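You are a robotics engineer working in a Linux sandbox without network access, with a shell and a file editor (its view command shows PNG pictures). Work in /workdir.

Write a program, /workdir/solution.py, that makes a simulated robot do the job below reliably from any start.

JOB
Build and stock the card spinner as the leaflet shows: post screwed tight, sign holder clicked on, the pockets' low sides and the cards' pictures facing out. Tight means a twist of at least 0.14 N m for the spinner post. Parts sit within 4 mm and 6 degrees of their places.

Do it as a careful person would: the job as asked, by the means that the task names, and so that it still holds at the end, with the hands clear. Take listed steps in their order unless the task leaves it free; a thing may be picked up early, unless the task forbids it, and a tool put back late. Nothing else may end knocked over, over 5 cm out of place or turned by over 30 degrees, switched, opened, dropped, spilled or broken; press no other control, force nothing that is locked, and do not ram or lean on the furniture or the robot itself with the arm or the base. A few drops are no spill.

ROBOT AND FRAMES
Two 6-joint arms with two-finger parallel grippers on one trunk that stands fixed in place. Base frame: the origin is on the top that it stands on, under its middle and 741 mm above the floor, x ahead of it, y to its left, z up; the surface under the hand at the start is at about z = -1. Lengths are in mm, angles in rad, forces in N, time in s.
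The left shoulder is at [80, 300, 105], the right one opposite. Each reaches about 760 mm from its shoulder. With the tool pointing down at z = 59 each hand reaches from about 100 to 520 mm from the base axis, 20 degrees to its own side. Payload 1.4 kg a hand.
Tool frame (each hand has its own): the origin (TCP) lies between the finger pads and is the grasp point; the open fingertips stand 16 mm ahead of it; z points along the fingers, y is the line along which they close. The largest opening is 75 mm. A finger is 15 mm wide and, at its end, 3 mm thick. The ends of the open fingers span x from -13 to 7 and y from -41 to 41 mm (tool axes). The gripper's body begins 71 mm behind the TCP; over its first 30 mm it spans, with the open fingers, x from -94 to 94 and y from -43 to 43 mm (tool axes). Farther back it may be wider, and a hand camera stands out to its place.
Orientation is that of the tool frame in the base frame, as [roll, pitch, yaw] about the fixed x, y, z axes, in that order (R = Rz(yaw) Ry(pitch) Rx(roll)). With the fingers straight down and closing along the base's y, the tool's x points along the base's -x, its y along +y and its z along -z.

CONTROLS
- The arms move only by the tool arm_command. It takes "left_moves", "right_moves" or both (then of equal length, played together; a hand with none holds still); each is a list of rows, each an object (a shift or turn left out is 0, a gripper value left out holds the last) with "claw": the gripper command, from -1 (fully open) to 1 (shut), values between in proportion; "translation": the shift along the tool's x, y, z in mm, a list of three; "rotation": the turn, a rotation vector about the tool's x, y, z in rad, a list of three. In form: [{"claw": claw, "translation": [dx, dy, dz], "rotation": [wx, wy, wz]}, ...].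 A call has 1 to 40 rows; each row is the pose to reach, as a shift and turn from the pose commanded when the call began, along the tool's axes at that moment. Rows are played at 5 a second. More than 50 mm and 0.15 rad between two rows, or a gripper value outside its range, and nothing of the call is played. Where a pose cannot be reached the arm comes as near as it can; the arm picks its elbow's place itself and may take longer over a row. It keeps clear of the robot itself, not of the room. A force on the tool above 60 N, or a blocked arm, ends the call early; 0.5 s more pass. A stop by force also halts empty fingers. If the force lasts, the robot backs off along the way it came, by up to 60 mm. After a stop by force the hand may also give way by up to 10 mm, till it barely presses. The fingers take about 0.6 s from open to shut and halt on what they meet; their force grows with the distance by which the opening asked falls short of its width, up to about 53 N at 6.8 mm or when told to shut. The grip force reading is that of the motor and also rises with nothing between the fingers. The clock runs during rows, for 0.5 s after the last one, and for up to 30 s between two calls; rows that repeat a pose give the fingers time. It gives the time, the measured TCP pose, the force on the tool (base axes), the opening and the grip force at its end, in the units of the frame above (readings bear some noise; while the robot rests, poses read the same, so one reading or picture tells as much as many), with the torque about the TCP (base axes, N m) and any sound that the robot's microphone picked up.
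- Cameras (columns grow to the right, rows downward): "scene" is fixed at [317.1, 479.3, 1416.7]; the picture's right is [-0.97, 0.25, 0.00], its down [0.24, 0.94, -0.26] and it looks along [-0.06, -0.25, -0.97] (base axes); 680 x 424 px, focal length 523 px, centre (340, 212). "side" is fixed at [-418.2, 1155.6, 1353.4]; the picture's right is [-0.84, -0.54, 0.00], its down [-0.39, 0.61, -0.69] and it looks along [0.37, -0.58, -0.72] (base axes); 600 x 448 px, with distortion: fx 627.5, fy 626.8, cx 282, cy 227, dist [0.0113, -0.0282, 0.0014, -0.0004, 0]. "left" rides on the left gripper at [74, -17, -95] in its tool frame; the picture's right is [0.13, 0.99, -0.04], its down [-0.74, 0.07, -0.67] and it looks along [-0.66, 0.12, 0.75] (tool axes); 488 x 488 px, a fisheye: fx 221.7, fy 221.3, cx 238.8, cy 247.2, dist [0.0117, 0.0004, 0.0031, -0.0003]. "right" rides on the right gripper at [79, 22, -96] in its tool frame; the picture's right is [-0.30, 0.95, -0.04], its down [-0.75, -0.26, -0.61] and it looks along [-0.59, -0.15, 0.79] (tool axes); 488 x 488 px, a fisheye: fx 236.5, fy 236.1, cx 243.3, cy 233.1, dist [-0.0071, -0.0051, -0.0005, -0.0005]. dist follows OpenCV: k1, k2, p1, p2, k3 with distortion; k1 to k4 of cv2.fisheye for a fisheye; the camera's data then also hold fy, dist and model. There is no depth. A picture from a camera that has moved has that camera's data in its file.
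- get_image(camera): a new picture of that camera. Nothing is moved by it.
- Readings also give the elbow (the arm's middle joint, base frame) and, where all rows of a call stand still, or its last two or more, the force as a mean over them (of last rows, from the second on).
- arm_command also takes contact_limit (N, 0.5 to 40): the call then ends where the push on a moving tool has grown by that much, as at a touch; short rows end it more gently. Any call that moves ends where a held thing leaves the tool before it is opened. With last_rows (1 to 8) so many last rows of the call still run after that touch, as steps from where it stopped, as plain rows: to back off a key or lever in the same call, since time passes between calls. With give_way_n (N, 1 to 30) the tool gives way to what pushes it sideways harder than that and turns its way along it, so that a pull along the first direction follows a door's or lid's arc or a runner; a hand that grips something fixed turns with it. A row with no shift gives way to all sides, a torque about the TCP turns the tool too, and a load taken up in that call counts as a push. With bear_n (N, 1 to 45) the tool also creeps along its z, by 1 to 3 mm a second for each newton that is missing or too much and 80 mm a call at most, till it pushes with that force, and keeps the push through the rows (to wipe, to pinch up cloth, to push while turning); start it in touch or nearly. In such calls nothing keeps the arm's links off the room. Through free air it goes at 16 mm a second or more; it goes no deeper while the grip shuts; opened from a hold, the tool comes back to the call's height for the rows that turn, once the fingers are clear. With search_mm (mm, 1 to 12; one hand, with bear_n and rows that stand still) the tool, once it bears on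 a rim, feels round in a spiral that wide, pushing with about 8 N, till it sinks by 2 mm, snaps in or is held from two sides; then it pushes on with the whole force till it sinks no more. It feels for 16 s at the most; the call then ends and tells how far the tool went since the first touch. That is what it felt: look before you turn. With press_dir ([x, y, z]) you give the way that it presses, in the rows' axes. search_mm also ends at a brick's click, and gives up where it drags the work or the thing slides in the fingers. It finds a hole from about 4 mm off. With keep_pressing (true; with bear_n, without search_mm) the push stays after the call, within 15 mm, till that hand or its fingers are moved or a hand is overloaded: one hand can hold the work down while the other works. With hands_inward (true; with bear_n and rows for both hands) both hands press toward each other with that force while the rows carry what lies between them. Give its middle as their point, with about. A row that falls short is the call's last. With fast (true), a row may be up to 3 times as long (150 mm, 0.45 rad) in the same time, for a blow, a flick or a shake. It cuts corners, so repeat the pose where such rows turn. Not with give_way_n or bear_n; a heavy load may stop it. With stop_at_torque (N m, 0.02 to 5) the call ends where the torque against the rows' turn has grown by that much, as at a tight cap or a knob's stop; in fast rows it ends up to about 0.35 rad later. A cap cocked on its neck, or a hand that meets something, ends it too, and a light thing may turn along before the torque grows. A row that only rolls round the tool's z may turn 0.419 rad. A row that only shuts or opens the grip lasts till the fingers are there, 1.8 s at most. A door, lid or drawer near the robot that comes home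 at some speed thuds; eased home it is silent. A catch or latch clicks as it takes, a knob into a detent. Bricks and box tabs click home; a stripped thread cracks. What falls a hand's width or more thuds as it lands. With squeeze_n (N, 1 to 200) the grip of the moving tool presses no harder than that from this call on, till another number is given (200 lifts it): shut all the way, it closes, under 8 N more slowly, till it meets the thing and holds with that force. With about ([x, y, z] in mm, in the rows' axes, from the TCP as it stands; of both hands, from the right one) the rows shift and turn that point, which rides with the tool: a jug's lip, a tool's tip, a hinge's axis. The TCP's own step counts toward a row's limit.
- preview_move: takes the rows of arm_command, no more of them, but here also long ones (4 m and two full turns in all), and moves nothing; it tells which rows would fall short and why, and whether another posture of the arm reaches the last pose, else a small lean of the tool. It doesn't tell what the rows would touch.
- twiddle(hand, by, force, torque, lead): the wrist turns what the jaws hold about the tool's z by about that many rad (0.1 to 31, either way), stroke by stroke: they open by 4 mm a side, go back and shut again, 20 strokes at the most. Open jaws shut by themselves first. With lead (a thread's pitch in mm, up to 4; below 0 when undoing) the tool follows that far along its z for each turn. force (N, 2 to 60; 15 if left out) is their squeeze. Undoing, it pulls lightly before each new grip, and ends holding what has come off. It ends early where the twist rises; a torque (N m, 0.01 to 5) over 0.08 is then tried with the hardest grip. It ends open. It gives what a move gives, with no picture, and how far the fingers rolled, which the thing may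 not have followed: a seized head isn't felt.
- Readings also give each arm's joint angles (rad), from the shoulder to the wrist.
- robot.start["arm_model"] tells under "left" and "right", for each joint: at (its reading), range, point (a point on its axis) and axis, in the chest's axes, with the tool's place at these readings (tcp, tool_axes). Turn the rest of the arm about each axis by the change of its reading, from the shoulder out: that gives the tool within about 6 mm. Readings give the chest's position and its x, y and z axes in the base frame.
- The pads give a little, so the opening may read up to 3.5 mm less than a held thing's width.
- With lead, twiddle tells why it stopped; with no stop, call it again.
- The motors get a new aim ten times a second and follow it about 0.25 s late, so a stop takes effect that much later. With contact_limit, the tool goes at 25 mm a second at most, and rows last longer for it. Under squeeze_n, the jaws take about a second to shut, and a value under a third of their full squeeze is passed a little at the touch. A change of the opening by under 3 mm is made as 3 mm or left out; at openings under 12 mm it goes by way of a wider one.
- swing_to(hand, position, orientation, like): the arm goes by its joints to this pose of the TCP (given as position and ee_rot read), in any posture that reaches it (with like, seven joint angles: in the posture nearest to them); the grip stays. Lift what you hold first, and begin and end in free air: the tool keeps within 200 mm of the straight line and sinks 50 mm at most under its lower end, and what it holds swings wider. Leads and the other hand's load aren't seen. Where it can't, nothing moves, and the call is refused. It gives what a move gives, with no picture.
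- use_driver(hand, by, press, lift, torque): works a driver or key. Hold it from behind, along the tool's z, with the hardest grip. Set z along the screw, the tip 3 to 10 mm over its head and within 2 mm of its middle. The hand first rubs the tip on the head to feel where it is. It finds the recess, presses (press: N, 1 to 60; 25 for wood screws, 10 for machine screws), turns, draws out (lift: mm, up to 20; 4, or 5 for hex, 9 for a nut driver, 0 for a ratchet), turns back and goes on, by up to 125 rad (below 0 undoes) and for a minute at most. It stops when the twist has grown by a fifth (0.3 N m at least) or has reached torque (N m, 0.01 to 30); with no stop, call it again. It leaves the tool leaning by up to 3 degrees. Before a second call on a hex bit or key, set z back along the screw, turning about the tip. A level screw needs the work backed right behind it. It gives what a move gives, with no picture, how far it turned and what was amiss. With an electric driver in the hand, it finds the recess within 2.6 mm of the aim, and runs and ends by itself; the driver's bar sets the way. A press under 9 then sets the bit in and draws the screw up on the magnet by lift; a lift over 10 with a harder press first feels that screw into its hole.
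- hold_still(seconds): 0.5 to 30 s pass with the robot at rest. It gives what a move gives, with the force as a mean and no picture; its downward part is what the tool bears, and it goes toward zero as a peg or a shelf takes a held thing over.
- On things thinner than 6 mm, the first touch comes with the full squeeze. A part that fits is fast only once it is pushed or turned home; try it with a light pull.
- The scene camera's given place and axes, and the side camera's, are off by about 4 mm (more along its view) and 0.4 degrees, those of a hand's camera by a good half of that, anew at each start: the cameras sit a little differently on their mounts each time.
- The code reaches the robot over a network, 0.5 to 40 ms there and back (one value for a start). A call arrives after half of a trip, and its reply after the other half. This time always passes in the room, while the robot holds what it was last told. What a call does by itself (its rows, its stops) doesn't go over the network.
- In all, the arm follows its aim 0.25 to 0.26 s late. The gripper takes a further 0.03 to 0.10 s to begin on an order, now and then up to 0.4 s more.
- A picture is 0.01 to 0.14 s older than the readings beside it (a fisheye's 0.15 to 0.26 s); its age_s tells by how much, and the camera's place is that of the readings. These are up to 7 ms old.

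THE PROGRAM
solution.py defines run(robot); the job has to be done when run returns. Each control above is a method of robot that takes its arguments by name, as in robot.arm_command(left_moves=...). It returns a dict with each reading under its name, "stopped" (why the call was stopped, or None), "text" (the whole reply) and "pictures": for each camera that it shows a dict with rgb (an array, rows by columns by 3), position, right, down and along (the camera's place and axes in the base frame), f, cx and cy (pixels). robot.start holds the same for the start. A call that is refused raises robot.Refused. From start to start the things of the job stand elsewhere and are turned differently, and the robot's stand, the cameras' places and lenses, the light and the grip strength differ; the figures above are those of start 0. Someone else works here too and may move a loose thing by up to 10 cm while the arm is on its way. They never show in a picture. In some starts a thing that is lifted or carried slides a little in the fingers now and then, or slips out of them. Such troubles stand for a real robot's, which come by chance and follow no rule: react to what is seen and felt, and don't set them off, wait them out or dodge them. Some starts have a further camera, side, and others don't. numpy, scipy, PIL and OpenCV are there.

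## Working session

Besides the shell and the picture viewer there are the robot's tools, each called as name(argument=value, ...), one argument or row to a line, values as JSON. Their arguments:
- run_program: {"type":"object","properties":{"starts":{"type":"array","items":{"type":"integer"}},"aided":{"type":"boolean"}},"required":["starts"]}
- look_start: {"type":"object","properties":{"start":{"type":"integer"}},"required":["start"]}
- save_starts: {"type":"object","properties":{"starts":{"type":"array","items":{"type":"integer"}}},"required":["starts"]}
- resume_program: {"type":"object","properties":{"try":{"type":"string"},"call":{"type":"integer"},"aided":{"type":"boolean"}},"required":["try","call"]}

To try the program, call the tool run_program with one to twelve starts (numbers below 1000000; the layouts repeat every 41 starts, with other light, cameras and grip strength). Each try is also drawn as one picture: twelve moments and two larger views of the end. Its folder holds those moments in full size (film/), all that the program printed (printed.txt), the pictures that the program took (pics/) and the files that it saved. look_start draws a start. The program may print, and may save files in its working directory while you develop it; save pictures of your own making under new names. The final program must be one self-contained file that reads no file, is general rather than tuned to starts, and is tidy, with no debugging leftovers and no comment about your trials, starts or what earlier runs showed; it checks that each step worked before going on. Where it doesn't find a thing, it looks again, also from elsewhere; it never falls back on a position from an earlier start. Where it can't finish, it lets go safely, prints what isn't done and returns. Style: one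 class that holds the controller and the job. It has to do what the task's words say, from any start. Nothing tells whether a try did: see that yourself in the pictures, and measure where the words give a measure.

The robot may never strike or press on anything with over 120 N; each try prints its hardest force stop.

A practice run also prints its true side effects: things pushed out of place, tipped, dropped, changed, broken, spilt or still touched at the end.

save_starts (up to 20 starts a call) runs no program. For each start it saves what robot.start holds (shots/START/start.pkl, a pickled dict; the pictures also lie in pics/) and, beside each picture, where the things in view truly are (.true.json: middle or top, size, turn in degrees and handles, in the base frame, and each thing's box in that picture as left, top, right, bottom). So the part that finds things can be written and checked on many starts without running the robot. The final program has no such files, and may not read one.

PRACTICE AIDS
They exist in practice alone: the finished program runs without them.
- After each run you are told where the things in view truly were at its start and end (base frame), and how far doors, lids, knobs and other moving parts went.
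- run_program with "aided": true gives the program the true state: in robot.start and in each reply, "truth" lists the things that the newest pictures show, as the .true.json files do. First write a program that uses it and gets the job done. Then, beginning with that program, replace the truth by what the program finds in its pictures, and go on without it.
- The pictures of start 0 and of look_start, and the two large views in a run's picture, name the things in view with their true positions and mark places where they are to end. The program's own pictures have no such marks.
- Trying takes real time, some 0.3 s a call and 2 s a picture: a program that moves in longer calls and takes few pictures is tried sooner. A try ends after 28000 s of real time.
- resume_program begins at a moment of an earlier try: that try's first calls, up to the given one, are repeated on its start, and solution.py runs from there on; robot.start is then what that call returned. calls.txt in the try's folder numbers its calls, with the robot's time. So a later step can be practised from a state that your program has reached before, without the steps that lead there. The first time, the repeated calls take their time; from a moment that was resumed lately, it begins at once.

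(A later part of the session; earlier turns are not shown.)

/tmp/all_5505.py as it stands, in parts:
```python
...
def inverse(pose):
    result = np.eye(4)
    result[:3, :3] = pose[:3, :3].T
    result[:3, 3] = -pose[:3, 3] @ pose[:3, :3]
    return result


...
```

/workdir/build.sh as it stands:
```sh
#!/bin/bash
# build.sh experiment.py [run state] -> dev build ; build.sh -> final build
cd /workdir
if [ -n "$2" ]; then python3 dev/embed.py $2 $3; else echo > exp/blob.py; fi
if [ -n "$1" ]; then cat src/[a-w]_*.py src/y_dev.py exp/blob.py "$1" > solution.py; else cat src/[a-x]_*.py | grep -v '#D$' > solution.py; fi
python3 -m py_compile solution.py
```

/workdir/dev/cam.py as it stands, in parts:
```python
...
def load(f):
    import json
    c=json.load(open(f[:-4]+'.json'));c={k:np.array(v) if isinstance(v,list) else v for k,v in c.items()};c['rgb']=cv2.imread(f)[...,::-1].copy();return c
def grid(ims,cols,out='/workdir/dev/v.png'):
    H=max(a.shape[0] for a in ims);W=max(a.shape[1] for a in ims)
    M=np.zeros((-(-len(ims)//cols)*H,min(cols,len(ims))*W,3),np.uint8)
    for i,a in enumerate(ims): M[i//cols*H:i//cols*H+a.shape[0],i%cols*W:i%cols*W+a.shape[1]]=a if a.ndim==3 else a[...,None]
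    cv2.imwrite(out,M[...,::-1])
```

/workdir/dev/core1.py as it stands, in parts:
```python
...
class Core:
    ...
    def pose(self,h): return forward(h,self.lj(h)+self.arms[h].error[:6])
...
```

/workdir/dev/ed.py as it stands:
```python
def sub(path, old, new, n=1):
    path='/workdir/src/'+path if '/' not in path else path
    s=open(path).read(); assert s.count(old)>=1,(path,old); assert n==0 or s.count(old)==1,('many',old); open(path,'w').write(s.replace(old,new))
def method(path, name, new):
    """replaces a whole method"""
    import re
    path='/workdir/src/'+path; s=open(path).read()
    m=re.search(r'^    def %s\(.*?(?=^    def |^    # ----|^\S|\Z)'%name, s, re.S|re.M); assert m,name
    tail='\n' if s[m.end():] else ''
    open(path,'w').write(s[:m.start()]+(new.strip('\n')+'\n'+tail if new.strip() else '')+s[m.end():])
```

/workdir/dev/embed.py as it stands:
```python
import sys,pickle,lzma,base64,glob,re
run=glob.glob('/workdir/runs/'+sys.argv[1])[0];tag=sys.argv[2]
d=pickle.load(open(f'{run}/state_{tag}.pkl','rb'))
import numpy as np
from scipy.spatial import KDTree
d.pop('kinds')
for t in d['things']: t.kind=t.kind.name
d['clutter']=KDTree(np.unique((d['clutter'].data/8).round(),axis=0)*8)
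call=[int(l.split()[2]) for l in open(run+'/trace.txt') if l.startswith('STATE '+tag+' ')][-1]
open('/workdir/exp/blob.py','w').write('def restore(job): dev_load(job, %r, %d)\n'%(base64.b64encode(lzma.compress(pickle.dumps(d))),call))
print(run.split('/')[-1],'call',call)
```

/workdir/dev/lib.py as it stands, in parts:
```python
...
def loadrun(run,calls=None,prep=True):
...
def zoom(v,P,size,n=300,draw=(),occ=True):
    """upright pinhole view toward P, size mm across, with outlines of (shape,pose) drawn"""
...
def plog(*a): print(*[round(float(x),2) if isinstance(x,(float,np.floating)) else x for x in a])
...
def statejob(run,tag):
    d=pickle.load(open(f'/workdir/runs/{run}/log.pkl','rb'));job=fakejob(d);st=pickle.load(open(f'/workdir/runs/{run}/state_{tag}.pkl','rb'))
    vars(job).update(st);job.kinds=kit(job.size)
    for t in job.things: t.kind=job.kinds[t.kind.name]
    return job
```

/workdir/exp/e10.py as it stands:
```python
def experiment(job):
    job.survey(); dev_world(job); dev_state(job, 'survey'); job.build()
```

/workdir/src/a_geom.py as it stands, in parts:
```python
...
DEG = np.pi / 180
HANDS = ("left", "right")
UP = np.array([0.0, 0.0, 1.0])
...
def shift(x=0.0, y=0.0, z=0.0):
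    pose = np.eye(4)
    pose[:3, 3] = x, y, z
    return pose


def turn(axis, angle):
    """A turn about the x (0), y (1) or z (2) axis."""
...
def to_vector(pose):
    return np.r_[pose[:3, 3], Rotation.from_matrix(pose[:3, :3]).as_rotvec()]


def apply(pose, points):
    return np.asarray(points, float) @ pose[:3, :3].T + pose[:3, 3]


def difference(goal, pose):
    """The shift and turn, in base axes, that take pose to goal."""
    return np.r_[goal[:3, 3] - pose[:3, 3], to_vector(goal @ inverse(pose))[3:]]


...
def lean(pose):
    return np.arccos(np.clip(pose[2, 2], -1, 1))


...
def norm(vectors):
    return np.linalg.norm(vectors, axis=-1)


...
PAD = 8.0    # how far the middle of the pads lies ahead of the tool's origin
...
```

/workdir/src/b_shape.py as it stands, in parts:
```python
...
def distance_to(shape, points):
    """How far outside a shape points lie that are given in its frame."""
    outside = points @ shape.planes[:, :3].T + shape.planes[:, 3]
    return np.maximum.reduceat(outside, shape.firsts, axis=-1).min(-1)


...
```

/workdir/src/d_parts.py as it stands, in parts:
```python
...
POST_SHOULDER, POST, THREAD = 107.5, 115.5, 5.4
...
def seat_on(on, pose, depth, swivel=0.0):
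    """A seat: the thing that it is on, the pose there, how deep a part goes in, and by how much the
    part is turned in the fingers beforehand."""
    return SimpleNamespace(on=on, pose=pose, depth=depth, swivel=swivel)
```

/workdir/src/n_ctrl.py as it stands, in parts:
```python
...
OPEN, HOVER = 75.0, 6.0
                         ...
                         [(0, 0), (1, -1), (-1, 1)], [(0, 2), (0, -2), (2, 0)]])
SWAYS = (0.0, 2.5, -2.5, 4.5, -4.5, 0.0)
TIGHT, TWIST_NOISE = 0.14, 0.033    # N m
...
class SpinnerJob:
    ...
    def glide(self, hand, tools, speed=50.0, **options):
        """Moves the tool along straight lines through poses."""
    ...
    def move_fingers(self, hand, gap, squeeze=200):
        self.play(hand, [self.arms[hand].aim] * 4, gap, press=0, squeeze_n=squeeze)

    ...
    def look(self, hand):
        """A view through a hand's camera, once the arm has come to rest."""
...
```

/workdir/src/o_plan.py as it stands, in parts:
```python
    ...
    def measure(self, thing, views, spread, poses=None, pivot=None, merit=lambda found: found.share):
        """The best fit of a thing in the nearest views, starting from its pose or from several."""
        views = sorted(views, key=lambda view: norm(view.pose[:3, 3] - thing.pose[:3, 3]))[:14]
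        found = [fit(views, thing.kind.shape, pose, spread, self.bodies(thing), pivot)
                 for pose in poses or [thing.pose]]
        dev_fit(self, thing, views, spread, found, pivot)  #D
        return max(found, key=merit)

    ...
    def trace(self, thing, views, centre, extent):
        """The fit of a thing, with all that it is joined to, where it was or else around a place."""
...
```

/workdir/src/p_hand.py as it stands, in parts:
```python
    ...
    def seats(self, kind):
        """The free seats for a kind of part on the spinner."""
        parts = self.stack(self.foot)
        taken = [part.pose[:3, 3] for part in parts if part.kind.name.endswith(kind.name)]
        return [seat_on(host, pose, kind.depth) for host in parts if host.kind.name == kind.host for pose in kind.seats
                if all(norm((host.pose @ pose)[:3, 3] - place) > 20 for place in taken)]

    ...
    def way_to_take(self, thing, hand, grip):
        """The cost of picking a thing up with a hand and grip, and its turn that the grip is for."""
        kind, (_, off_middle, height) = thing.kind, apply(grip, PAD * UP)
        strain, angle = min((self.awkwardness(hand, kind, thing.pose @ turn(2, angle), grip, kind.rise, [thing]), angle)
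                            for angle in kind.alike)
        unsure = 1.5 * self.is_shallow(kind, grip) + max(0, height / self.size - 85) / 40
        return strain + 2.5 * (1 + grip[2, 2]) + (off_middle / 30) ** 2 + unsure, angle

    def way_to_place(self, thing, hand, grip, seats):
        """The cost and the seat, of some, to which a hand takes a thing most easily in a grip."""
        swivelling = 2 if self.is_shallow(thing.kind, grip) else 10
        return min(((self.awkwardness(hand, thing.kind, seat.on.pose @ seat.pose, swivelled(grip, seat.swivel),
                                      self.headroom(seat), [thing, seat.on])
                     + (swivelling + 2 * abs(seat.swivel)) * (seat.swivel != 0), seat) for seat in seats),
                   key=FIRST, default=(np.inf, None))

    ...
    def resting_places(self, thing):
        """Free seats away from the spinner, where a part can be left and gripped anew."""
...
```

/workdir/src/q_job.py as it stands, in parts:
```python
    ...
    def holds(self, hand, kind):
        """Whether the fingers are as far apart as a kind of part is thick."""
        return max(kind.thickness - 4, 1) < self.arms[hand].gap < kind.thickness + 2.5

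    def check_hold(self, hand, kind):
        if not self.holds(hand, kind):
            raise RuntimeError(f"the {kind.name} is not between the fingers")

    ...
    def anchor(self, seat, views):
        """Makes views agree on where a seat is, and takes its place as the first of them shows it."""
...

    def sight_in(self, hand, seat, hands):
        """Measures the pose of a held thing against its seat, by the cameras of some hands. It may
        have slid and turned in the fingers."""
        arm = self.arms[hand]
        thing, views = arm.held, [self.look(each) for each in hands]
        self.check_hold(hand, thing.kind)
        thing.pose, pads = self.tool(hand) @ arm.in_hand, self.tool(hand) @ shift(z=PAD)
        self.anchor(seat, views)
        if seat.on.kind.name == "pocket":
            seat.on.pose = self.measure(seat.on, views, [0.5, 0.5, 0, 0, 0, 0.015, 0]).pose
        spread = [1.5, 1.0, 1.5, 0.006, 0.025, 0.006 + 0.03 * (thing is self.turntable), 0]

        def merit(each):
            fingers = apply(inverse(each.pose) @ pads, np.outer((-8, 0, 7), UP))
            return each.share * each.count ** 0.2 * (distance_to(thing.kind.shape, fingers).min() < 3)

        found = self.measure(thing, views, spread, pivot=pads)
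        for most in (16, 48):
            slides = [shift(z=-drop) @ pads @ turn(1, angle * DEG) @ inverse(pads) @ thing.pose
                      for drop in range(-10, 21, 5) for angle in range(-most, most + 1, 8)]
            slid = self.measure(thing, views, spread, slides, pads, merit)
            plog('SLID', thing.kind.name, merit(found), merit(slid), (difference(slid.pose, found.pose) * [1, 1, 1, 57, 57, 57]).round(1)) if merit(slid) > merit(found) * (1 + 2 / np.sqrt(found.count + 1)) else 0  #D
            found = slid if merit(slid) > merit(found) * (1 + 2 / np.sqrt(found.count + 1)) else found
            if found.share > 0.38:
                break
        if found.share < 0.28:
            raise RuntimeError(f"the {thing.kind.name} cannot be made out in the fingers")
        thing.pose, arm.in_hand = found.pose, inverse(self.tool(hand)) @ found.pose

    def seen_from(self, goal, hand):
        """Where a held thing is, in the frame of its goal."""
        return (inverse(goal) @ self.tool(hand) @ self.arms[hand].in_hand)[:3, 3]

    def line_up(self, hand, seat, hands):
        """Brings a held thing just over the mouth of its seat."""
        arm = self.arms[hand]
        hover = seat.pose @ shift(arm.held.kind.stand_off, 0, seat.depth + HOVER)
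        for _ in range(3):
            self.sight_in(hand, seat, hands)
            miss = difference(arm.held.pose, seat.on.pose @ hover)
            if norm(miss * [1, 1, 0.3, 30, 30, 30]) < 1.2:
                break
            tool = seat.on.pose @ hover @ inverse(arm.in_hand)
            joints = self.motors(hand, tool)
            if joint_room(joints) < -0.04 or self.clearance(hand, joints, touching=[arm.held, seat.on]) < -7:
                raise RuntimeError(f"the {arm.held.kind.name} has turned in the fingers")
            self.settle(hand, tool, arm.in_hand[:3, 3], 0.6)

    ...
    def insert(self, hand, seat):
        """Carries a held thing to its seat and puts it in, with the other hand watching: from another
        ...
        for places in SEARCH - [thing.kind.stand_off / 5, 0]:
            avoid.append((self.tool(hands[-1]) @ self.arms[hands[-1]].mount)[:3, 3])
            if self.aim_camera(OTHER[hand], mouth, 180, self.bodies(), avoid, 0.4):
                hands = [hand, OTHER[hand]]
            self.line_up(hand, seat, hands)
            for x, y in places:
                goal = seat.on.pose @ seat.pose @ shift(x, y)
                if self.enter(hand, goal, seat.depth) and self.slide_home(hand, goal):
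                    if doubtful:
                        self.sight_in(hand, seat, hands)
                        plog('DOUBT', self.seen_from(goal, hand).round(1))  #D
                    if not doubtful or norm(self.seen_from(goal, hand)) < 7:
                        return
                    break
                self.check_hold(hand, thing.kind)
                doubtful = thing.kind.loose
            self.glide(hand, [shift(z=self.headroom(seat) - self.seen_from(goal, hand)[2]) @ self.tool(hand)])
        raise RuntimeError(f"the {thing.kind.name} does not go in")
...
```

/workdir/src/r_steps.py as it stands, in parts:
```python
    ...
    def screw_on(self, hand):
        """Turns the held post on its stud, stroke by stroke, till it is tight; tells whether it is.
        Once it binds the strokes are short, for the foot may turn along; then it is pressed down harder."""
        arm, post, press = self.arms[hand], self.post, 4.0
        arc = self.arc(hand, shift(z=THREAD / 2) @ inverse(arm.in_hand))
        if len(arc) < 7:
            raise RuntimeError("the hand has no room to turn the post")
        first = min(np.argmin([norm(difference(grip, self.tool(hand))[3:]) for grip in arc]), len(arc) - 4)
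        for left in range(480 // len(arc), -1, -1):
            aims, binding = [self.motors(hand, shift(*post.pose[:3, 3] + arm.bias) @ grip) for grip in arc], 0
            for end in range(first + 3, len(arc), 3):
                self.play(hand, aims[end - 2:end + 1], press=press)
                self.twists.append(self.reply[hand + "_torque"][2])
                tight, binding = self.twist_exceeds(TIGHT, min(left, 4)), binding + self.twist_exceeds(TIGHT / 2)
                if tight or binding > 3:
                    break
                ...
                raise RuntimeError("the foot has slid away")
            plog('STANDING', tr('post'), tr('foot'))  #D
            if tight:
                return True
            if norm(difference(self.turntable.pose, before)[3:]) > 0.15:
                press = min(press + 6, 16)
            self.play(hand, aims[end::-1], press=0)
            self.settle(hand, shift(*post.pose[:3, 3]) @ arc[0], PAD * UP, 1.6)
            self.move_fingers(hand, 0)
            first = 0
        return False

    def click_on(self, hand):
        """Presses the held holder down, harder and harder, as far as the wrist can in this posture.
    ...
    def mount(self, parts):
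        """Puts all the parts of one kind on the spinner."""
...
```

```bash
cd /workdir; python3 - <<'E'
import glob,collections,numpy as np,re
R=collections.defaultdict(list);H=collections.defaultdict(list)
for f in sorted(glob.glob('runs/05[239]*/trace.txt')+glob.glob('runs/06[12]*/trace.txt')):
    L=[l for l in open(f) if l.startswith(('fit','PECK','HOME','MOVE','stack own','DONE','REFIT'))]
    k=None;ph=0
    for i,l in enumerate(L):
        if l.startswith('MOVE'): k=l.split()[1];ph=1
        if l.startswith('HOME'): H[k].append((float(re.findall(r'-?\d+\.?\d*',l)[2]),f[14:17]));ph=0
        if ph and l.startswith('fit') and l.split()[2]==k and (L[i+1].startswith(('PECK','stack own'))):
            s=re.search(r'share \[(.*?)\]',l).group(1).split(); R[k].append((max(map(float,s)),f[5:8]+'/'+f[14:17]))
for k,v in R.items(): print(k,len(v),'median',np.median([e[0] for e in v]),*sorted(v)[:7],'\n   home',*sorted(H[k])[:5],np.median([e[0] for e in H[k]]),*sorted(H[k])[-2:])
E
```

```text
bearing 108 median 0.53 (0.42, '052/352') (0.44, '053/365') (0.44, '061/451') (0.45, '062/498') (0.46, '059/426') (0.46, '062/498') (0.46, '062/506') 
   home (-6.9, '426') (-4.2, '359') (-3.9, '488') (-1.9, '516') (-1.6, '366') -0.6 (7.5, '502') (14.0, '363')
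turntable 114 median 0.61 (0.43, '059/412') (0.45, '059/412') (0.45, '062/502') (0.46, '059/411') (0.47, '053/350') (0.47, '062/498') (0.47, '062/498') 
   home (-3.9, '365') (-3.8, '350') (-3.6, '353') (-3.5, '488') (-3.3, '357') -2.0 (-0.7, '509') (0.8, '516')
post 105 median 0.68 (0.31, '059/430') (0.32, '062/501') (0.35, '062/501') (0.35, '062/501') (0.43, '059/430') (0.43, '059/430') (0.55, '052/354') 
   home (-12.7, '501') (-2.0, '351') (-1.9, '346') (-1.8, '347') (-1.8, '511') -0.8 (0.7, '446') (0.8, '430')
pocket 546 median 0.62 (0.4, '053/350') (0.41, '053/350') (0.43, '053/350') (0.43, '053/350') (0.45, '059/440') (0.45, '062/516') (0.46, '059/415') 
   home (-3.6, '498') (-3.6, '502') (-3.2, '346') (-3.2, '498') (-3.1, '345') -1.5 (0.0, '446') (0.2, '351')
card 548 median 0.66 (0.47, '059/437') (0.49, '052/359') (0.49, '053/332') (0.5, '053/350') (0.5, '059/415') (0.51, '053/365') (0.51, '059/415') 
   home (-4.0, '498') (-3.9, '485') (-3.7, '352') (-3.7, '366') (-3.6, '412') -1.8 (-0.1, '365') (-0.1, '485')
holder 113 median 0.56 (0.0, '059/411') (0.44, '052/357') (0.44, '062/506') (0.45, '053/350') (0.46, '052/349') (0.46, '053/350') (0.46, '059/415') 
   home (-3.1, '506') (-1.1, '354') (-0.8, '362') (-0.7, '353') (-0.7, '354') 1.05 (2.2, '509') (2.5, '450')
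sign 125 median 0.47 (0.35, '053/365') (0.36, '053/362') (0.39, '053/362') (0.39, '053/365') (0.39, '059/450') (0.4, '059/412') (0.4, '059/437') 
   home (-4.3, '349') (-3.8, '411') (-3.1, '362') (-2.7, '415') (-2.6, '354') -1.7 (0.5, '352') (0.6, '359')
```

```bash
cd /workdir; dev/tt 059_start430 "MOVE|^fit .* post|SLID|PECK|HOME|LIFT" 170 | sed -n '/MOVE post/,/HOME/p' | head -24; grep -h "^SLID" runs/05[239]*/trace.txt runs/06[12]*/trace.txt | awk '{print $2}' | sort | uniq -c; grep "^SLID" runs/05[239]*/trace.txt runs/06[12]*/trace.txt | sed 's/runs.//; s/.trace.txt:SLID//; s/_start/ /' | tr -d '[]' | awk '{d=sqrt($6^2+$7^2+$8^2); a=sqrt($9^2+$10^2); if (d>5||a>4) print}' | tr -s ' '
```

```text
MOVE post left 0.46 to foot pitch 32 0. 0. 65. swivel 0 call 226 t 383.2
fit 43 post 229 share 0.65 116 d -0.1 0.3 0.3 0. 0. -0. err -3.4 1.2 -1.5 tilt 0.0/0
fit 44 post 229 share 0.65 0.65 116 d -0.1 0.3 0.3 0. 0. -0. err -3.4 1.2 -1.5 tilt 0.0/0
LIFT post 3.5 -1.3 6. -0.5 -0.6 -2.4
LIFT post 3. -0.8 0.8 1.6 -1.3 3.6
fit 45 post 240 242 share 0.25 190 d -0.8 0.2 -1.9 -0.3 0.7 0.2 err 2.5 -6.4 23.7 tilt 3.8/5
fit 46 post 240 242 share 0.23 0.31 201 d 2. 2.8 0.3 -0.3 1. 0.2 err 1.3 -2.5 5.6 tilt 11.0/5
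SLID post 0.72 0.88 -8. 7.6 -17.2 4. 7.2 0.4
fit 47 post 240 242 share 0.25 0.31 201 d 2. 2.8 0.3 -0.3 1. 0.2 err 1.3 -2.5 5.6 tilt 11.0/5
fit 48 post 251 253 share 0.37 196 d 1.1 0.2 0.3 -0. 1.5 0. err -0.6 -2.5 6.2 tilt 5.8/7
fit 49 post 251 253 share 0.27 0.43 190 d -0.6 0.8 -1.4 -0.2 -1.4 0.1 err 1.3 -2.8 -1.4 tilt 3.6/7
SLID post 1.06 1.22 4.3 -1.5 -7.8 -1.2 -2.6 -0.1
fit 50 post 262 264 share 0.43 190 d -0.3 -0.1 -1. -0. -0.3 0. err 2.8 0.4 -0.8 tilt 1.0/6
fit 51 post 262 264 share 0.31 0.43 190 d -0.3 -0.1 -1. -0. -0.3 0. err 2.8 0.4 -0.8 tilt 1.0/6
PECK post -0.7 1.1 -0.3 0.8 1.3 aim 0.14 mouth 6.14
HOME -0.9 1.1 0.8 4.05
      3 bearing
      3 card
      5 pocket
      5 post
      5 sign
      2 turntable
052 359 bearing 1.28 1.51 0.6 -2. -3. -7.6 -2.1 0. 
059 411 pocket 1.37 2.27 -0.2 0.4 -6.4 0.3 0.2 0.1
059 430 post 0.72 0.88 -8. 7.6 -17.2 4. 7.2 0.4
059 430 post 1.06 1.22 4.3 -1.5 -7.8 -1.2 -2.6 -0.1
059 430 card 1.41 2.35 -0. -0.3 -6.6 -0.2 -0.3 -0. 
059 437 card 1.13 1.37 -0.4 -0.2 -21.2 -0.2 -0.6 0. 
059 437 sign 0.79 1.11 -3. 3. 4.2 0.5 0.5 0. 
059 438 pocket 1.0 1.61 0. 0.1 -7.6 0.3 0.2 -0. 
059 450 sign 0.98 1.17 -6. -4.2 1.6 -4.4 7.6 0.1
062 501 post 0.54 0.91 -20.6 13.2 12.5 8.9 15.2 0.1
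062 501 post 0.53 1.0 -14.3 7.1 2.4 7. 12.4 0.2
062 501 post 0.63 1.03 -25.1 13. -10.9 9.5 17.2 -0. 
062 509 pocket 1.37 2.03 0.3 -0.5 -9.3 0.1 -0. -0.3
062 516 bearing 1.36 1.58 0.1 1.3 -0.7 -4.7 1.3 -0. 
```

```bash
cd /workdir/dev; cat > t95.py <<'E'
from lib import *
import lib
lib.plog=lambda *a:0
for run,ids in (('059_start430',(45,48,50)),('062_start501',(45,48,51))):
  X=pickle.load(open(f'/workdir/runs/{run}/log.pkl','rb'))['extra']
  rel=inverse(X[ids[0]]['pivot'])@X[ids[0]]['start']
  for i in ids:
    x=X[i];V=loadrun(run,calls=(min(x['calls']),max(x['calls'])))['views']
    job=statejob(run,'turntable1');th=job.post;k=th.kind;pads=x['pivot'];th.pose=pads@rel
    job.anchor(seat_on(job.foot,k.seats[0],k.depth),V)
    T={t['name']:t for v in V for t in v.truth}
    def merit(each):
        fingers = apply(inverse(each.pose) @ pads, np.outer((-8, 0, 7), UP))
        return each.share * each.count ** 0.2 * (distance_to(th.kind.shape, fingers).min() < 3)
    for sp in (x['spread'],[2.5,1,2.5,0.02,0.04,0.02,0]):
        t=time.time()
        slides = [shift(z=-drop) @ pads @ turn(1, angle * DEG) @ inverse(pads) @ th.pose for drop in range(-10, 51, 5) for angle in range(-48, 49, 8)]
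        f=job.measure(th,V,sp,slides,pads,merit)
        e=apply(f.pose,k.shape.middle)-T['spinner post']['centre']-(apply(job.turntable.pose,job.turntable.kind.shape.middle)-T['spinner turntable']['centre'])
        print(run,i,round(f.share,2),f.count,e.round(1),round(lean(f.pose)/DEG,1),T['spinner post']['tilt'],(to_vector(inverse(pads)@f.pose@inverse(th.pose)@pads)*[1,1,1,57,57,57]).round(1),'pads in post',(inverse(f.pose)@pads)[:3,3].round(1),round(time.time()-t))
E
python3 t95.py
```

```text
059_start430 45 0.39 194 [ 6.9 -2.7 -1.4] 10.0 5 [13.8  2.4 20.7 -0.4  7.9  0.2] pads in post [-3.2 -2.2 88.7] 9
059_start430 45 0.43 200 [ 6.4 -3.8 -1.1] 10.8 5 [13.5  1.  20.4 -1.7  8.1  1. ] pads in post [-3.4 -0.1 88.3] 9
059_start430 48 0.59 195 [ 1.3 -0.5  1.1] 5.4 7 [20.   1.7 15.2 -0.8  0.9  0.6] pads in post [ 8.1 -1.3 87.6] 9
059_start430 48 0.65 198 [ 0.8 -0.4  1. ] 6.4 7 [20.5  1.4 14.9 -1.5  0.3  1. ] pads in post [ 8.8 -0.6 87.6] 9
059_start430 50 0.41 204 [ 2.  -0.5 -7.5] 5.9 6 [24.4  1.8 21.7 -0.3  0.4  0.2] pads in post [ 8.4 -1.6 95.4] 9
059_start430 50 0.69 196 [ 1.  -0.   1.1] 6.1 6 [19.9  1.4 14.3 -1.4  0.4  0.9] pads in post [ 8.6 -0.7 86.7] 9
062_start501 45 0.32 194 [13.3 -8.8 38.4] 24.7 19 [-5.4  1.4 -7.1 -0.1 23.8  0.2] pads in post [ 3.5 -2.4 60.6] 9
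062_start501 45 0.42 217 [ 6.4 -3.3 -2.4] 26.9 19 [27.1  2.2 19.3 -1.3 25.9  1. ] pads in post [ -6.8   0.6 101.1] 9
062_start501 48 0.37 158 [16.4 -7.1 -4.3] 16.9 18 [29.3  3.  20.  -0.4 33.2  0.6] pads in post [-11.2   0.3 102.3] 9
062_start501 48 0.39 140 [ 14.6  -5.6 -13.6] 16.6 18 [38.4  3.2 23.1 -1.4 32.7  0.9] pads in post [-11.1   1.  112. ] 9
062_start501 51 0.35 163 [ 15.5  -7.5 -11.4] 17.2 18 [43.1  2.3 11.5 -0.1 49.1  0.1] pads in post [-11.4   0.8 111.7] 9
062_start501 51 0.42 125 [18.9 -8.6  2. ] 6.7 18 [29.5  2.6  8.6 -1.1 38.4  1.6] pads in post [-3.1 -0.8 99.2] 9
```

```bash
cd /workdir/dev; python3 - <<'E'
s=open('t95.py').read()
s=s.replace("for sp in (x['spread'],[2.5,1,2.5,0.02,0.04,0.02,0]):","for sp in ([2,1,2,0.02,0.04,0.02,0],):")
s=s.replace("slides = [shift(z=-drop) @ pads @ turn(1, angle * DEG) @ inverse(pads) @ th.pose for drop in range(-10, 51, 5) for angle in range(-48, 49, 8)]",
"way=np.cross(pads[:3,1],UP);slides = [shift(*aside*way-drop*UP) @ pads @ turn(1, angle * DEG) @ inverse(pads) @ th.pose for drop in range(-12, 49, 6) for aside in range(-12,13,6) for angle in range(-48, 49, 8)]")
s=s.replace("for run,ids in (('059_start430',(45,48,50)),('062_start501',(45,48,51))):","ims=[]\nfor run,ids in (('059_start430',(45,48,50)),('062_start501',(45,48,51)))[int(sys.argv[1]):][:1]:")
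s+="        ims+=[zoom(v,apply(f.pose,k.shape.middle),170,200,draw=[(k.shape,f.pose)]) for v in V]\nif sys.argv[1]=='1': grid(ims,6)\n"
open('t96.py','w').write(s)
E
rm -f v.png; export OMP_NUM_THREADS=1 OPENBLAS_NUM_THREADS=1; (python3 t96.py 0 > /tmp/a0 & python3 t96.py 1 > /tmp/a1; wait); cat /tmp/a0 /tmp/a1
```

```text
059_start430 45 0.65 185 [ 0.9 -0.3 -0.4] 4.6 5 [20.1  1.5 15.8 -1.3 -0.   1.1] pads in post [ 8.1 -0.7 88. ] 39
059_start430 48 0.65 199 [ 0.7 -0.3  1. ] 6.5 7 [20.7  1.4 14.8 -1.4  0.1  1.2] pads in post [ 9.2 -0.7 87.5] 41
059_start430 50 0.68 199 [0.8 0.1 0.7] 6.6 6 [20.4  1.5 14.4 -1.4 -0.1  1. ] pads in post [ 9.2 -0.8 87. ] 40
062_start501 45 0.67 206 [ 0.7 -0.4  0.6] 18.9 19 [30.9  1.9 11.4 -1.2 17.9  1.5] pads in post [  6.1  -2.4 100.8] 39
062_start501 48 0.59 190 [0.3 0.  1.1] 18.3 18 [34.4  1.3  2.6 -0.5 34.5  0.9] pads in post [  6.   -2.4 102.4] 38
062_start501 51 0.57 189 [ 0.7 -0.3  0.7] 19.2 18 [36.6  1.  -7.4 -0.3 51.1  0.6] pads in post [  6.   -2.2 105.3] 38
```

View /workdir/dev/v.png

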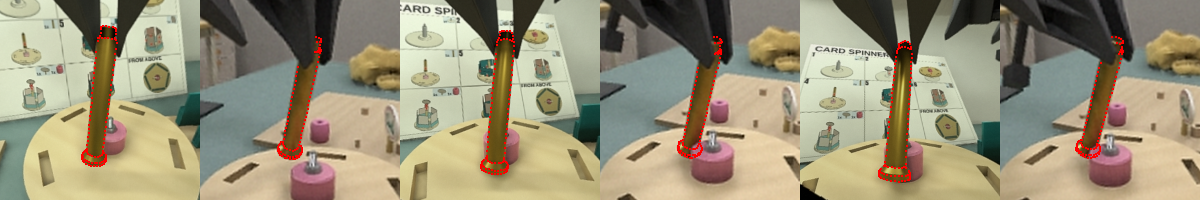

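```bash
cd /workdir/dev; python3 - <<'E'
import sys
sys.path.insert(0,'/workdir/dev')
from ed import *
method('q_job.py','sight_in','''    def sight_in(self, hand, seat, hands):
        """Measures the pose of a held thing against its seat, by the cameras of some hands. It may
        have slid and turned in the fingers: the less clearly it shows, the farther it is sought."""
        arm = self.arms[hand]
        thing, views = arm.held, [self.look(each) for each in hands]
        self.check_hold(hand, thing.kind)
        thing.pose, pads = self.tool(hand) @ arm.in_hand, self.tool(hand) @ shift(z=PAD)
        self.anchor(seat, views)
        if seat.on.kind.name == "pocket":
            seat.on.pose = self.measure(seat.on, views, [0.5, 0.5, 0, 0, 0, 0.015, 0]).pose
        spread = np.array([1.5, 1.0, 1.5, 0.006, 0.025, 0.006 + 0.03 * (thing is self.turntable), 0])

        def off_pads(pose):
            return distance_to(thing.kind.shape, apply(inverse(pose) @ pads, np.outer((-8, 0, 7), UP))).min()

        def merit(each):
            return each.share * each.count ** 0.2 * (off_pads(each.pose) < 3)

        found, side = self.measure(thing, views, spread, pivot=pads), np.cross(pads[:3, 1], UP)
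        for slides in SLIDES:
            poses = [shift(*aside * side - drop * UP) @ pads @ turn(1, angle * DEG) @ inverse(pads) @ thing.pose
                     for drop, aside, angle in itertools.product(*slides)]
            slid = self.measure(thing, views, spread, [pose for pose in poses if off_pads(pose) < 5], pads, merit)
            plog('SLID', thing.kind.name, merit(found), merit(slid), (difference(slid.pose, found.pose) * [1, 1, 1, 57, 57, 57]).round(1)) if merit(slid) > merit(found) * (1 + 2 / np.sqrt(found.count + 1)) else 0  #D
            found = slid if merit(slid) > merit(found) * (1 + 2 / np.sqrt(found.count + 1)) else found
            if found.share > 0.44:
                break
            spread = np.maximum(spread, [2, 1, 2, 0.02, 0.04, 0.02, 0])
        if found.share < 0.3:
            raise RuntimeError(f"the {thing.kind.name} cannot be made out in the fingers")
        thing.pose, arm.in_hand = found.pose, inverse(self.tool(hand)) @ found.pose
''')
sub('n_ctrl.py','''SWAYS = (''','''# How a held thing may have slid, a little or far: down and aside (mm), and round the pads (degrees).
SLIDES = [(range(-10, 21, 5), [0], range(-16, 17, 8)), (range(-12, 49, 6), range(-12, 13, 6), range(-48, 49, 8))]
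SWAYS = (''')
sub('q_job.py','''            tool = seat.on.pose @ hover @ inverse(arm.in_hand)
''','''            if miss[2] < -HOVER:    # it hangs beside the seat
                self.glide(hand, [shift(z=HOVER - miss[2]) @ self.tool(hand)], 30)
            tool = seat.on.pose @ hover @ inverse(arm.in_hand)
''')
sub('q_job.py','''                    if doubtful:
                        self.sight_in''','''                    if doubtful := doubtful or self.seen_from(goal, hand)[2] < -6:
                        self.sight_in''')
sub('r_steps.py','''        if len(arc) < 7:
            raise RuntimeError("the hand has no room to turn the post")
''','''        *off_axis, height = apply(inverse(arm.in_hand), PAD * UP)
        if len(arc) < 7 or norm(off_axis) > 6 or height > self.size * POST_SHOULDER - 9:
            raise RuntimeError("the post cannot be turned in this grip")
''')
sub('r_steps.py','''            self.move_fingers(hand, 0)
            first = 0
''','''            self.move_fingers(hand, 0)
            if not self.holds(hand, post.kind):
                break
            first = 0
''')
E
grep -n "^def norm\|^def difference" -A4 ../src/a_geom.py; cd ..; dev/tt 059_start437 "^fit|SLID|PECK|HOME|DOUBT" 150 | grep -B5 -A8 "SLID card"
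cd dev; cat > t97.py <<'E'
from lib import *
import lib
job=statejob('062_start501','fail');p=job.post
print(p.pose,job.foot.pose[:3,3],job.floor)
W=sorted(((*job.way_to_take(p,h,g),h,i) for h in HANDS for i,g in enumerate(p.kind.grips)))
seats=job.seats(p.kind)
for c,a,h,i in W[:12]:
    g=p.kind.grips[i];print(round(c,2),round(a/DEG),h,round(np.arctan2(-g[2,0],-g[2,2])/DEG),apply(g,PAD*UP).round(),job.way_to_place(p,h,g,seats)[0],job.way_to_place(p,h,g,job.resting_places(p))[0])
E
python3 t97.py
```

```text
56:def difference(goal, pose):
57-    """The shift and turn, in base axes, that take pose to goal."""
58-    return np.r_[goal[:3, 3] - pose[:3, 3], to_vector(goal @ inverse(pose))[3:]]
59-
60-
--
94:def norm(vectors):
95-    return np.linalg.norm(vectors, axis=-1)
96-
97-
98-def unit(vectors):
fit 144 card 939 share 0.46 115 d -0.2 -0.2 -0.1 0. 1.4 0.3 err -2.7 -2.7 23.8 yaw -0 tilt 1.4/1
fit 145 card 939 share 0.46 0.57 111 d -1.3 0.3 0.1 -0. -4.3 -0.4 err -5.7 -7. 24.3 yaw -1 tilt 1.7/1
fit 146 pocket 951 953 share 0.45 409 d -0.2 0.1 -0. -0. 0. 0.4 err -2.5 -1.4 -1.5 yaw -0 tilt 0.0/0
fit 147 card 951 953 share 0.39 193 d 3.8 0.7 -1.8 0.2 1.1 0.2 err -1.2 -1.8 23.1 yaw -0 tilt 2.9/2
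fit 148 card 951 953 share 0.27 0.47 213 d 4.6 -0.7 -0.9 -0.3 0.8 0.6 err -2.2 -1.7 1.9 yaw -0 tilt 2.2/2
SLID card 1.13 1.37 -0.4 -0.2 -21.2 -0.2 -0.6 0. 
fit 149 pocket 958 960 share 0.52 314 d 0.1 0.1 0. -0. 0. -0.2 err -2.6 -1.5 -1.5 yaw -1 tilt 0.0/0
fit 150 card 958 960 share 0.62 220 d 2.7 -0. 2.8 0.1 -0.5 0.1 err -1.9 -0.8 -1.9 yaw -0 tilt 2.9/3
fit 151 card 958 960 share 0.3 0.64 220 d 0.2 -0.3 -1.1 0.1 -0.5 0.1 err -1.9 -0.8 -2.2 yaw -0 tilt 2.9/3
fit 152 pocket 969 971 share 0.54 310 d 0.1 0. 0. -0. 0. -0.2 err -2.5 -1.2 -1.4 yaw -1 tilt 0.0/0
fit 153 card 969 971 share 0.61 220 d 0.2 -0. 0.3 -0. -0. 0. err -1.4 -1.1 -1.8 yaw -0 tilt 3.1/3
fit 154 card 969 971 share 0.3 0.61 220 d 0.2 -0. 0.3 -0. -0. 0. err -1.4 -1.1 -1.8 yaw -0 tilt 3.1/3
PECK card 1.7 -0.4 -1.5 -0.3 16. aim 16.73 mouth 25.73
HOME -3.3 -0.3 -2. 2.43
[[  0.61   0.01   0.79 174.3 ]
 [  0.79  -0.02  -0.61  81.68]
 [  0.01   1.    -0.02   3.6 ]
 [  0.     0.     0.     1.  ]] [381.22  98.    -7.17] -6.605343339475312
inf 0 left -40 [ 0.  0. 69.] 0.42334210095235364 0.16697049315922333
inf 0 left -32 [ 0.  0. 69.] 0.673112054136302 0.10914311169760685
inf 0 left -24 [ 0.  0. 69.] 1.1795554271786624 0.06629071273163281
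inf 0 left -16 [ 0.  0. 69.] 1.2759143723714477 0.03247049197759007
inf 0 left -8 [ 0.  0. 69.] 1.5728519948009938 0.08358132990099088
inf 0 left 0 [ 0.  0. 69.] inf 0.3367079807401322
inf 0 left 8 [ 0.  0. 69.] inf 0.06422133129432651
inf 0 left 16 [ 0.  0. 69.] 1.90991222002876 0.001561185721939559
inf 0 left 24 [ 0.  0. 69.] 0.5843104980334157 0.0005880930367501659
inf 0 left 32 [ 0.  0. 69.] 0.22156238441783727 0.0021186096106021973
inf 0 left 40 [ 0.  0. 69.] 0.0015075292965055194 0.004915422616026156
inf 0 left 48 [ 0.  0. 69.] 0.0016383817154224896 0.009265776919785626
```

```bash
cd /workdir; cat > exp/e20.py <<'E'
def experiment(job):
    restore(job); job.mount([job.post]); print('post home', job.post.home)
E
./build.sh exp/e20.py 062_start501 turntable1
```

```text
062_start501 call 233
```

resume_program(
  try="062_start501",
  call=233,
  aided=true,
)

```text
start 501: the program ran to its end; ended at 856 s after 297 calls; force stops 0; side effects: none; picture: runs/063_start501/film.png
truly, at the start (base frame, mm): thrust bearing middle [276.0, 298.0, 9.0], turned 36.0 degrees; spinner turntable middle [372.0, 431.0, 23.0], turned 86.0 degrees; oval sign middle [430.0, 285.0, 36.0], turned 108.0 degrees; card pocket middle [221.0, -46.0, 38.0], turned -101.0 degrees; sleeved greeting middle [204.0, -158.0, 71.0], turned -100.0 degrees; card pocket middle [266.0, -55.0, 38.0], turned -102.0 degrees; sleeved greeting middle [249.0, -166.0, 71.0], turned -100.0 degrees; card pocket middle [312.0, -63.0, 38.0], turned 78.0 degrees; sleeved greeting middle [295.0, -174.0, 71.0], turned -100.0 degrees; card pocket middle [357.0, -72.0, 38.0], turned 80.0 degrees; sleeved greeting middle [340.0, -183.0, 71.0], turned -100.0 degrees; card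 pocket middle [403.0, -80.0, 38.0], turned 80.0 degrees; sleeved greeting middle [386.0, -191.0, 71.0], turned -100.0 degrees; spinner post middle [376.0, 268.0, 62.0], turned -104.0 degrees; sign holder middle [332.0, 293.0, 18.0], turned 45.0 degrees; turntable board middle [368.0, 395.0, 7.0], turned -96.0 degrees
truly, at the end (base frame, mm): thrust bearing middle [384.0, 98.0, 20.0], turned 0.0 degrees; spinner turntable middle [383.0, 98.0, 44.0], turned 57.0 degrees; oval sign middle [430.0, 285.0, 36.0], turned 108.0 degrees; card pocket middle [221.0, -46.0, 38.0], turned -101.0 degrees; sleeved greeting middle [204.0, -158.0, 71.0], turned -100.0 degrees; card pocket middle [266.0, -55.0, 38.0], turned -102.0 degrees; sleeved greeting middle [249.0, -166.0, 71.0], turned -100.0 degrees; card pocket middle [312.0, -63.0, 38.0], turned 78.0 degrees; sleeved greeting middle [295.0, -174.0, 71.0], turned -100.0 degrees; card pocket middle [357.0, -72.0, 38.0], turned 80.0 degrees; sleeved greeting middle [340.0, -183.0, 71.0], turned -100.0 degrees; card pocket middle [403.0, -80.0, 38.0], turned 80.0 degrees; sleeved greeting middle [386.0, -191.0, 71.0], turned -100.0 degrees; spinner post middle [383.0, 99.0, 126.0], turned 28.0 degrees; sign holder middle [332.0, 293.0, 18.0], turned 45.0 degrees; tea towel middle [213.0, -451.0, 16.0], its own corners [[199.0, -578.0, -5.0], [267.0, -447.0, -3.0], [199.0, -357.0, -5.0], [111.0, -507.0, -5.0]], 22% lying open
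Looking again: the post cannot be turned in this grip.
post home True
```

```bash
cd /workdir; dev/tt 063_start501 "MOVE|^fit .* post|SLID|PECK|HOME|DONE|MISHAP|FOUND|LIFT" 150;  dev/tt 063_start501 "TWIST" 100 | tail -3
```

```text
MOVE post left 0.59 to foot pitch 40 0. 0. 69. swivel 0 call 233 t 392.5
fit 0 post 236 share 0.63 121 d -0.7 0.2 0. -0. -0. 0. err -4.1 -2.1 -3.1 tilt 0.0/0
fit 1 post 236 share 0.63 0.64 121 d -0.8 -3.7 0.1 0. -0. 0. err -4.1 -2. -3.1 tilt 0.0/0
LIFT post -2.7 0.2 1.1 -1. -0.3 -1.6
fit 2 post 246 248 share 0.17 191 d 0.1 0.2 1.5 -0.1 0.7 0. err 14.8 -12.8 23.2 tilt 2.4/19
fit 3 post 246 248 share 0.2 0.34 179 d 4.1 0.7 -1.8 -0.1 1.6 0.1 err 7.9 -8.4 33.8 tilt 19.1/19
SLID post 0.47 0.95 -21.3 12.3 13.7 8.2 14.7 0.2
fit 4 post 246 248 share 0.15 0.63 202 d 5.5 1. -0.2 -0.3 1.3 0.7 err -2.9 -1.4 -2. tilt 18.9/19
SLID post 0.95 1.83 -10.3 7.5 -36. 0.5 -0.4 -0.3
fit 5 post 254 256 share 0.63 210 d -0.1 -0.2 -0.3 0.1 0. -0.1 err -3.9 -0.3 -2.5 tilt 0.6/0
fit 6 post 254 256 share 0.24 0.63 210 d -0.1 -0.2 -0.3 0.1 0. -0.1 err -3.9 -0.3 -2.5 tilt 0.6/0
fit 7 post 262 264 share 0.64 207 d 0.3 -0.1 0.2 0. 0.1 -0. err -3.5 -0.4 -3.2 tilt 0.9/1
fit 8 post 262 264 share 0.22 0.64 207 d 0.3 -0.1 0.2 0. 0.1 -0. err -3.5 -0.4 -3.2 tilt 0.9/1
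PECK post -0.4 0.3 -1.1 0.4 0.7 aim 0.51 mouth 6.51
HOME -1. 1. -0.9 3.87
MISHAP the post cannot be turned in this grip call 273
FOUND turntable 0.63 2233 1.5 -1.1 0.4 -0. 0. 0.1 err -2.7 -1.2 -3.2 yaw -0 tilt 0.0/0
MOVE post left 0.56 to foot pitch 32 0. 0. 69. swivel 0 call 298 t 528.8
HOME -0.4 -0. -5.4 2.5
fit 9 post 527 529 share 0.71 119 d 0.2 0.3 0.9 0.1 -0.5 -0. err -3.3 -1.9 -2. tilt 0.5/0
fit 10 post 527 529 share 0.74 0.52 119 d -0.5 -0.1 -3.1 0.5 -1.1 -0. err -4.7 -2.4 -0.9 tilt 1.2/0
DONE post 0.71 119 0.74 0.2 0.3 0.9 0.1 -0.5 -0. err -3. -2.2 -2.8 tilt 0.0/0 set
TWIST 4 -0.04 -0.04 0. -0.02 0.03 -0.02 -0.04 -0.02
TWIST 4 -0.02 -0.04 0. 0.02 0.05 -0.01 -0.04 0.04
TWIST 4 0.15 0.33
```

```bash
cd /workdir; ./build.sh exp/e10.py
```

```text
(no output)
```

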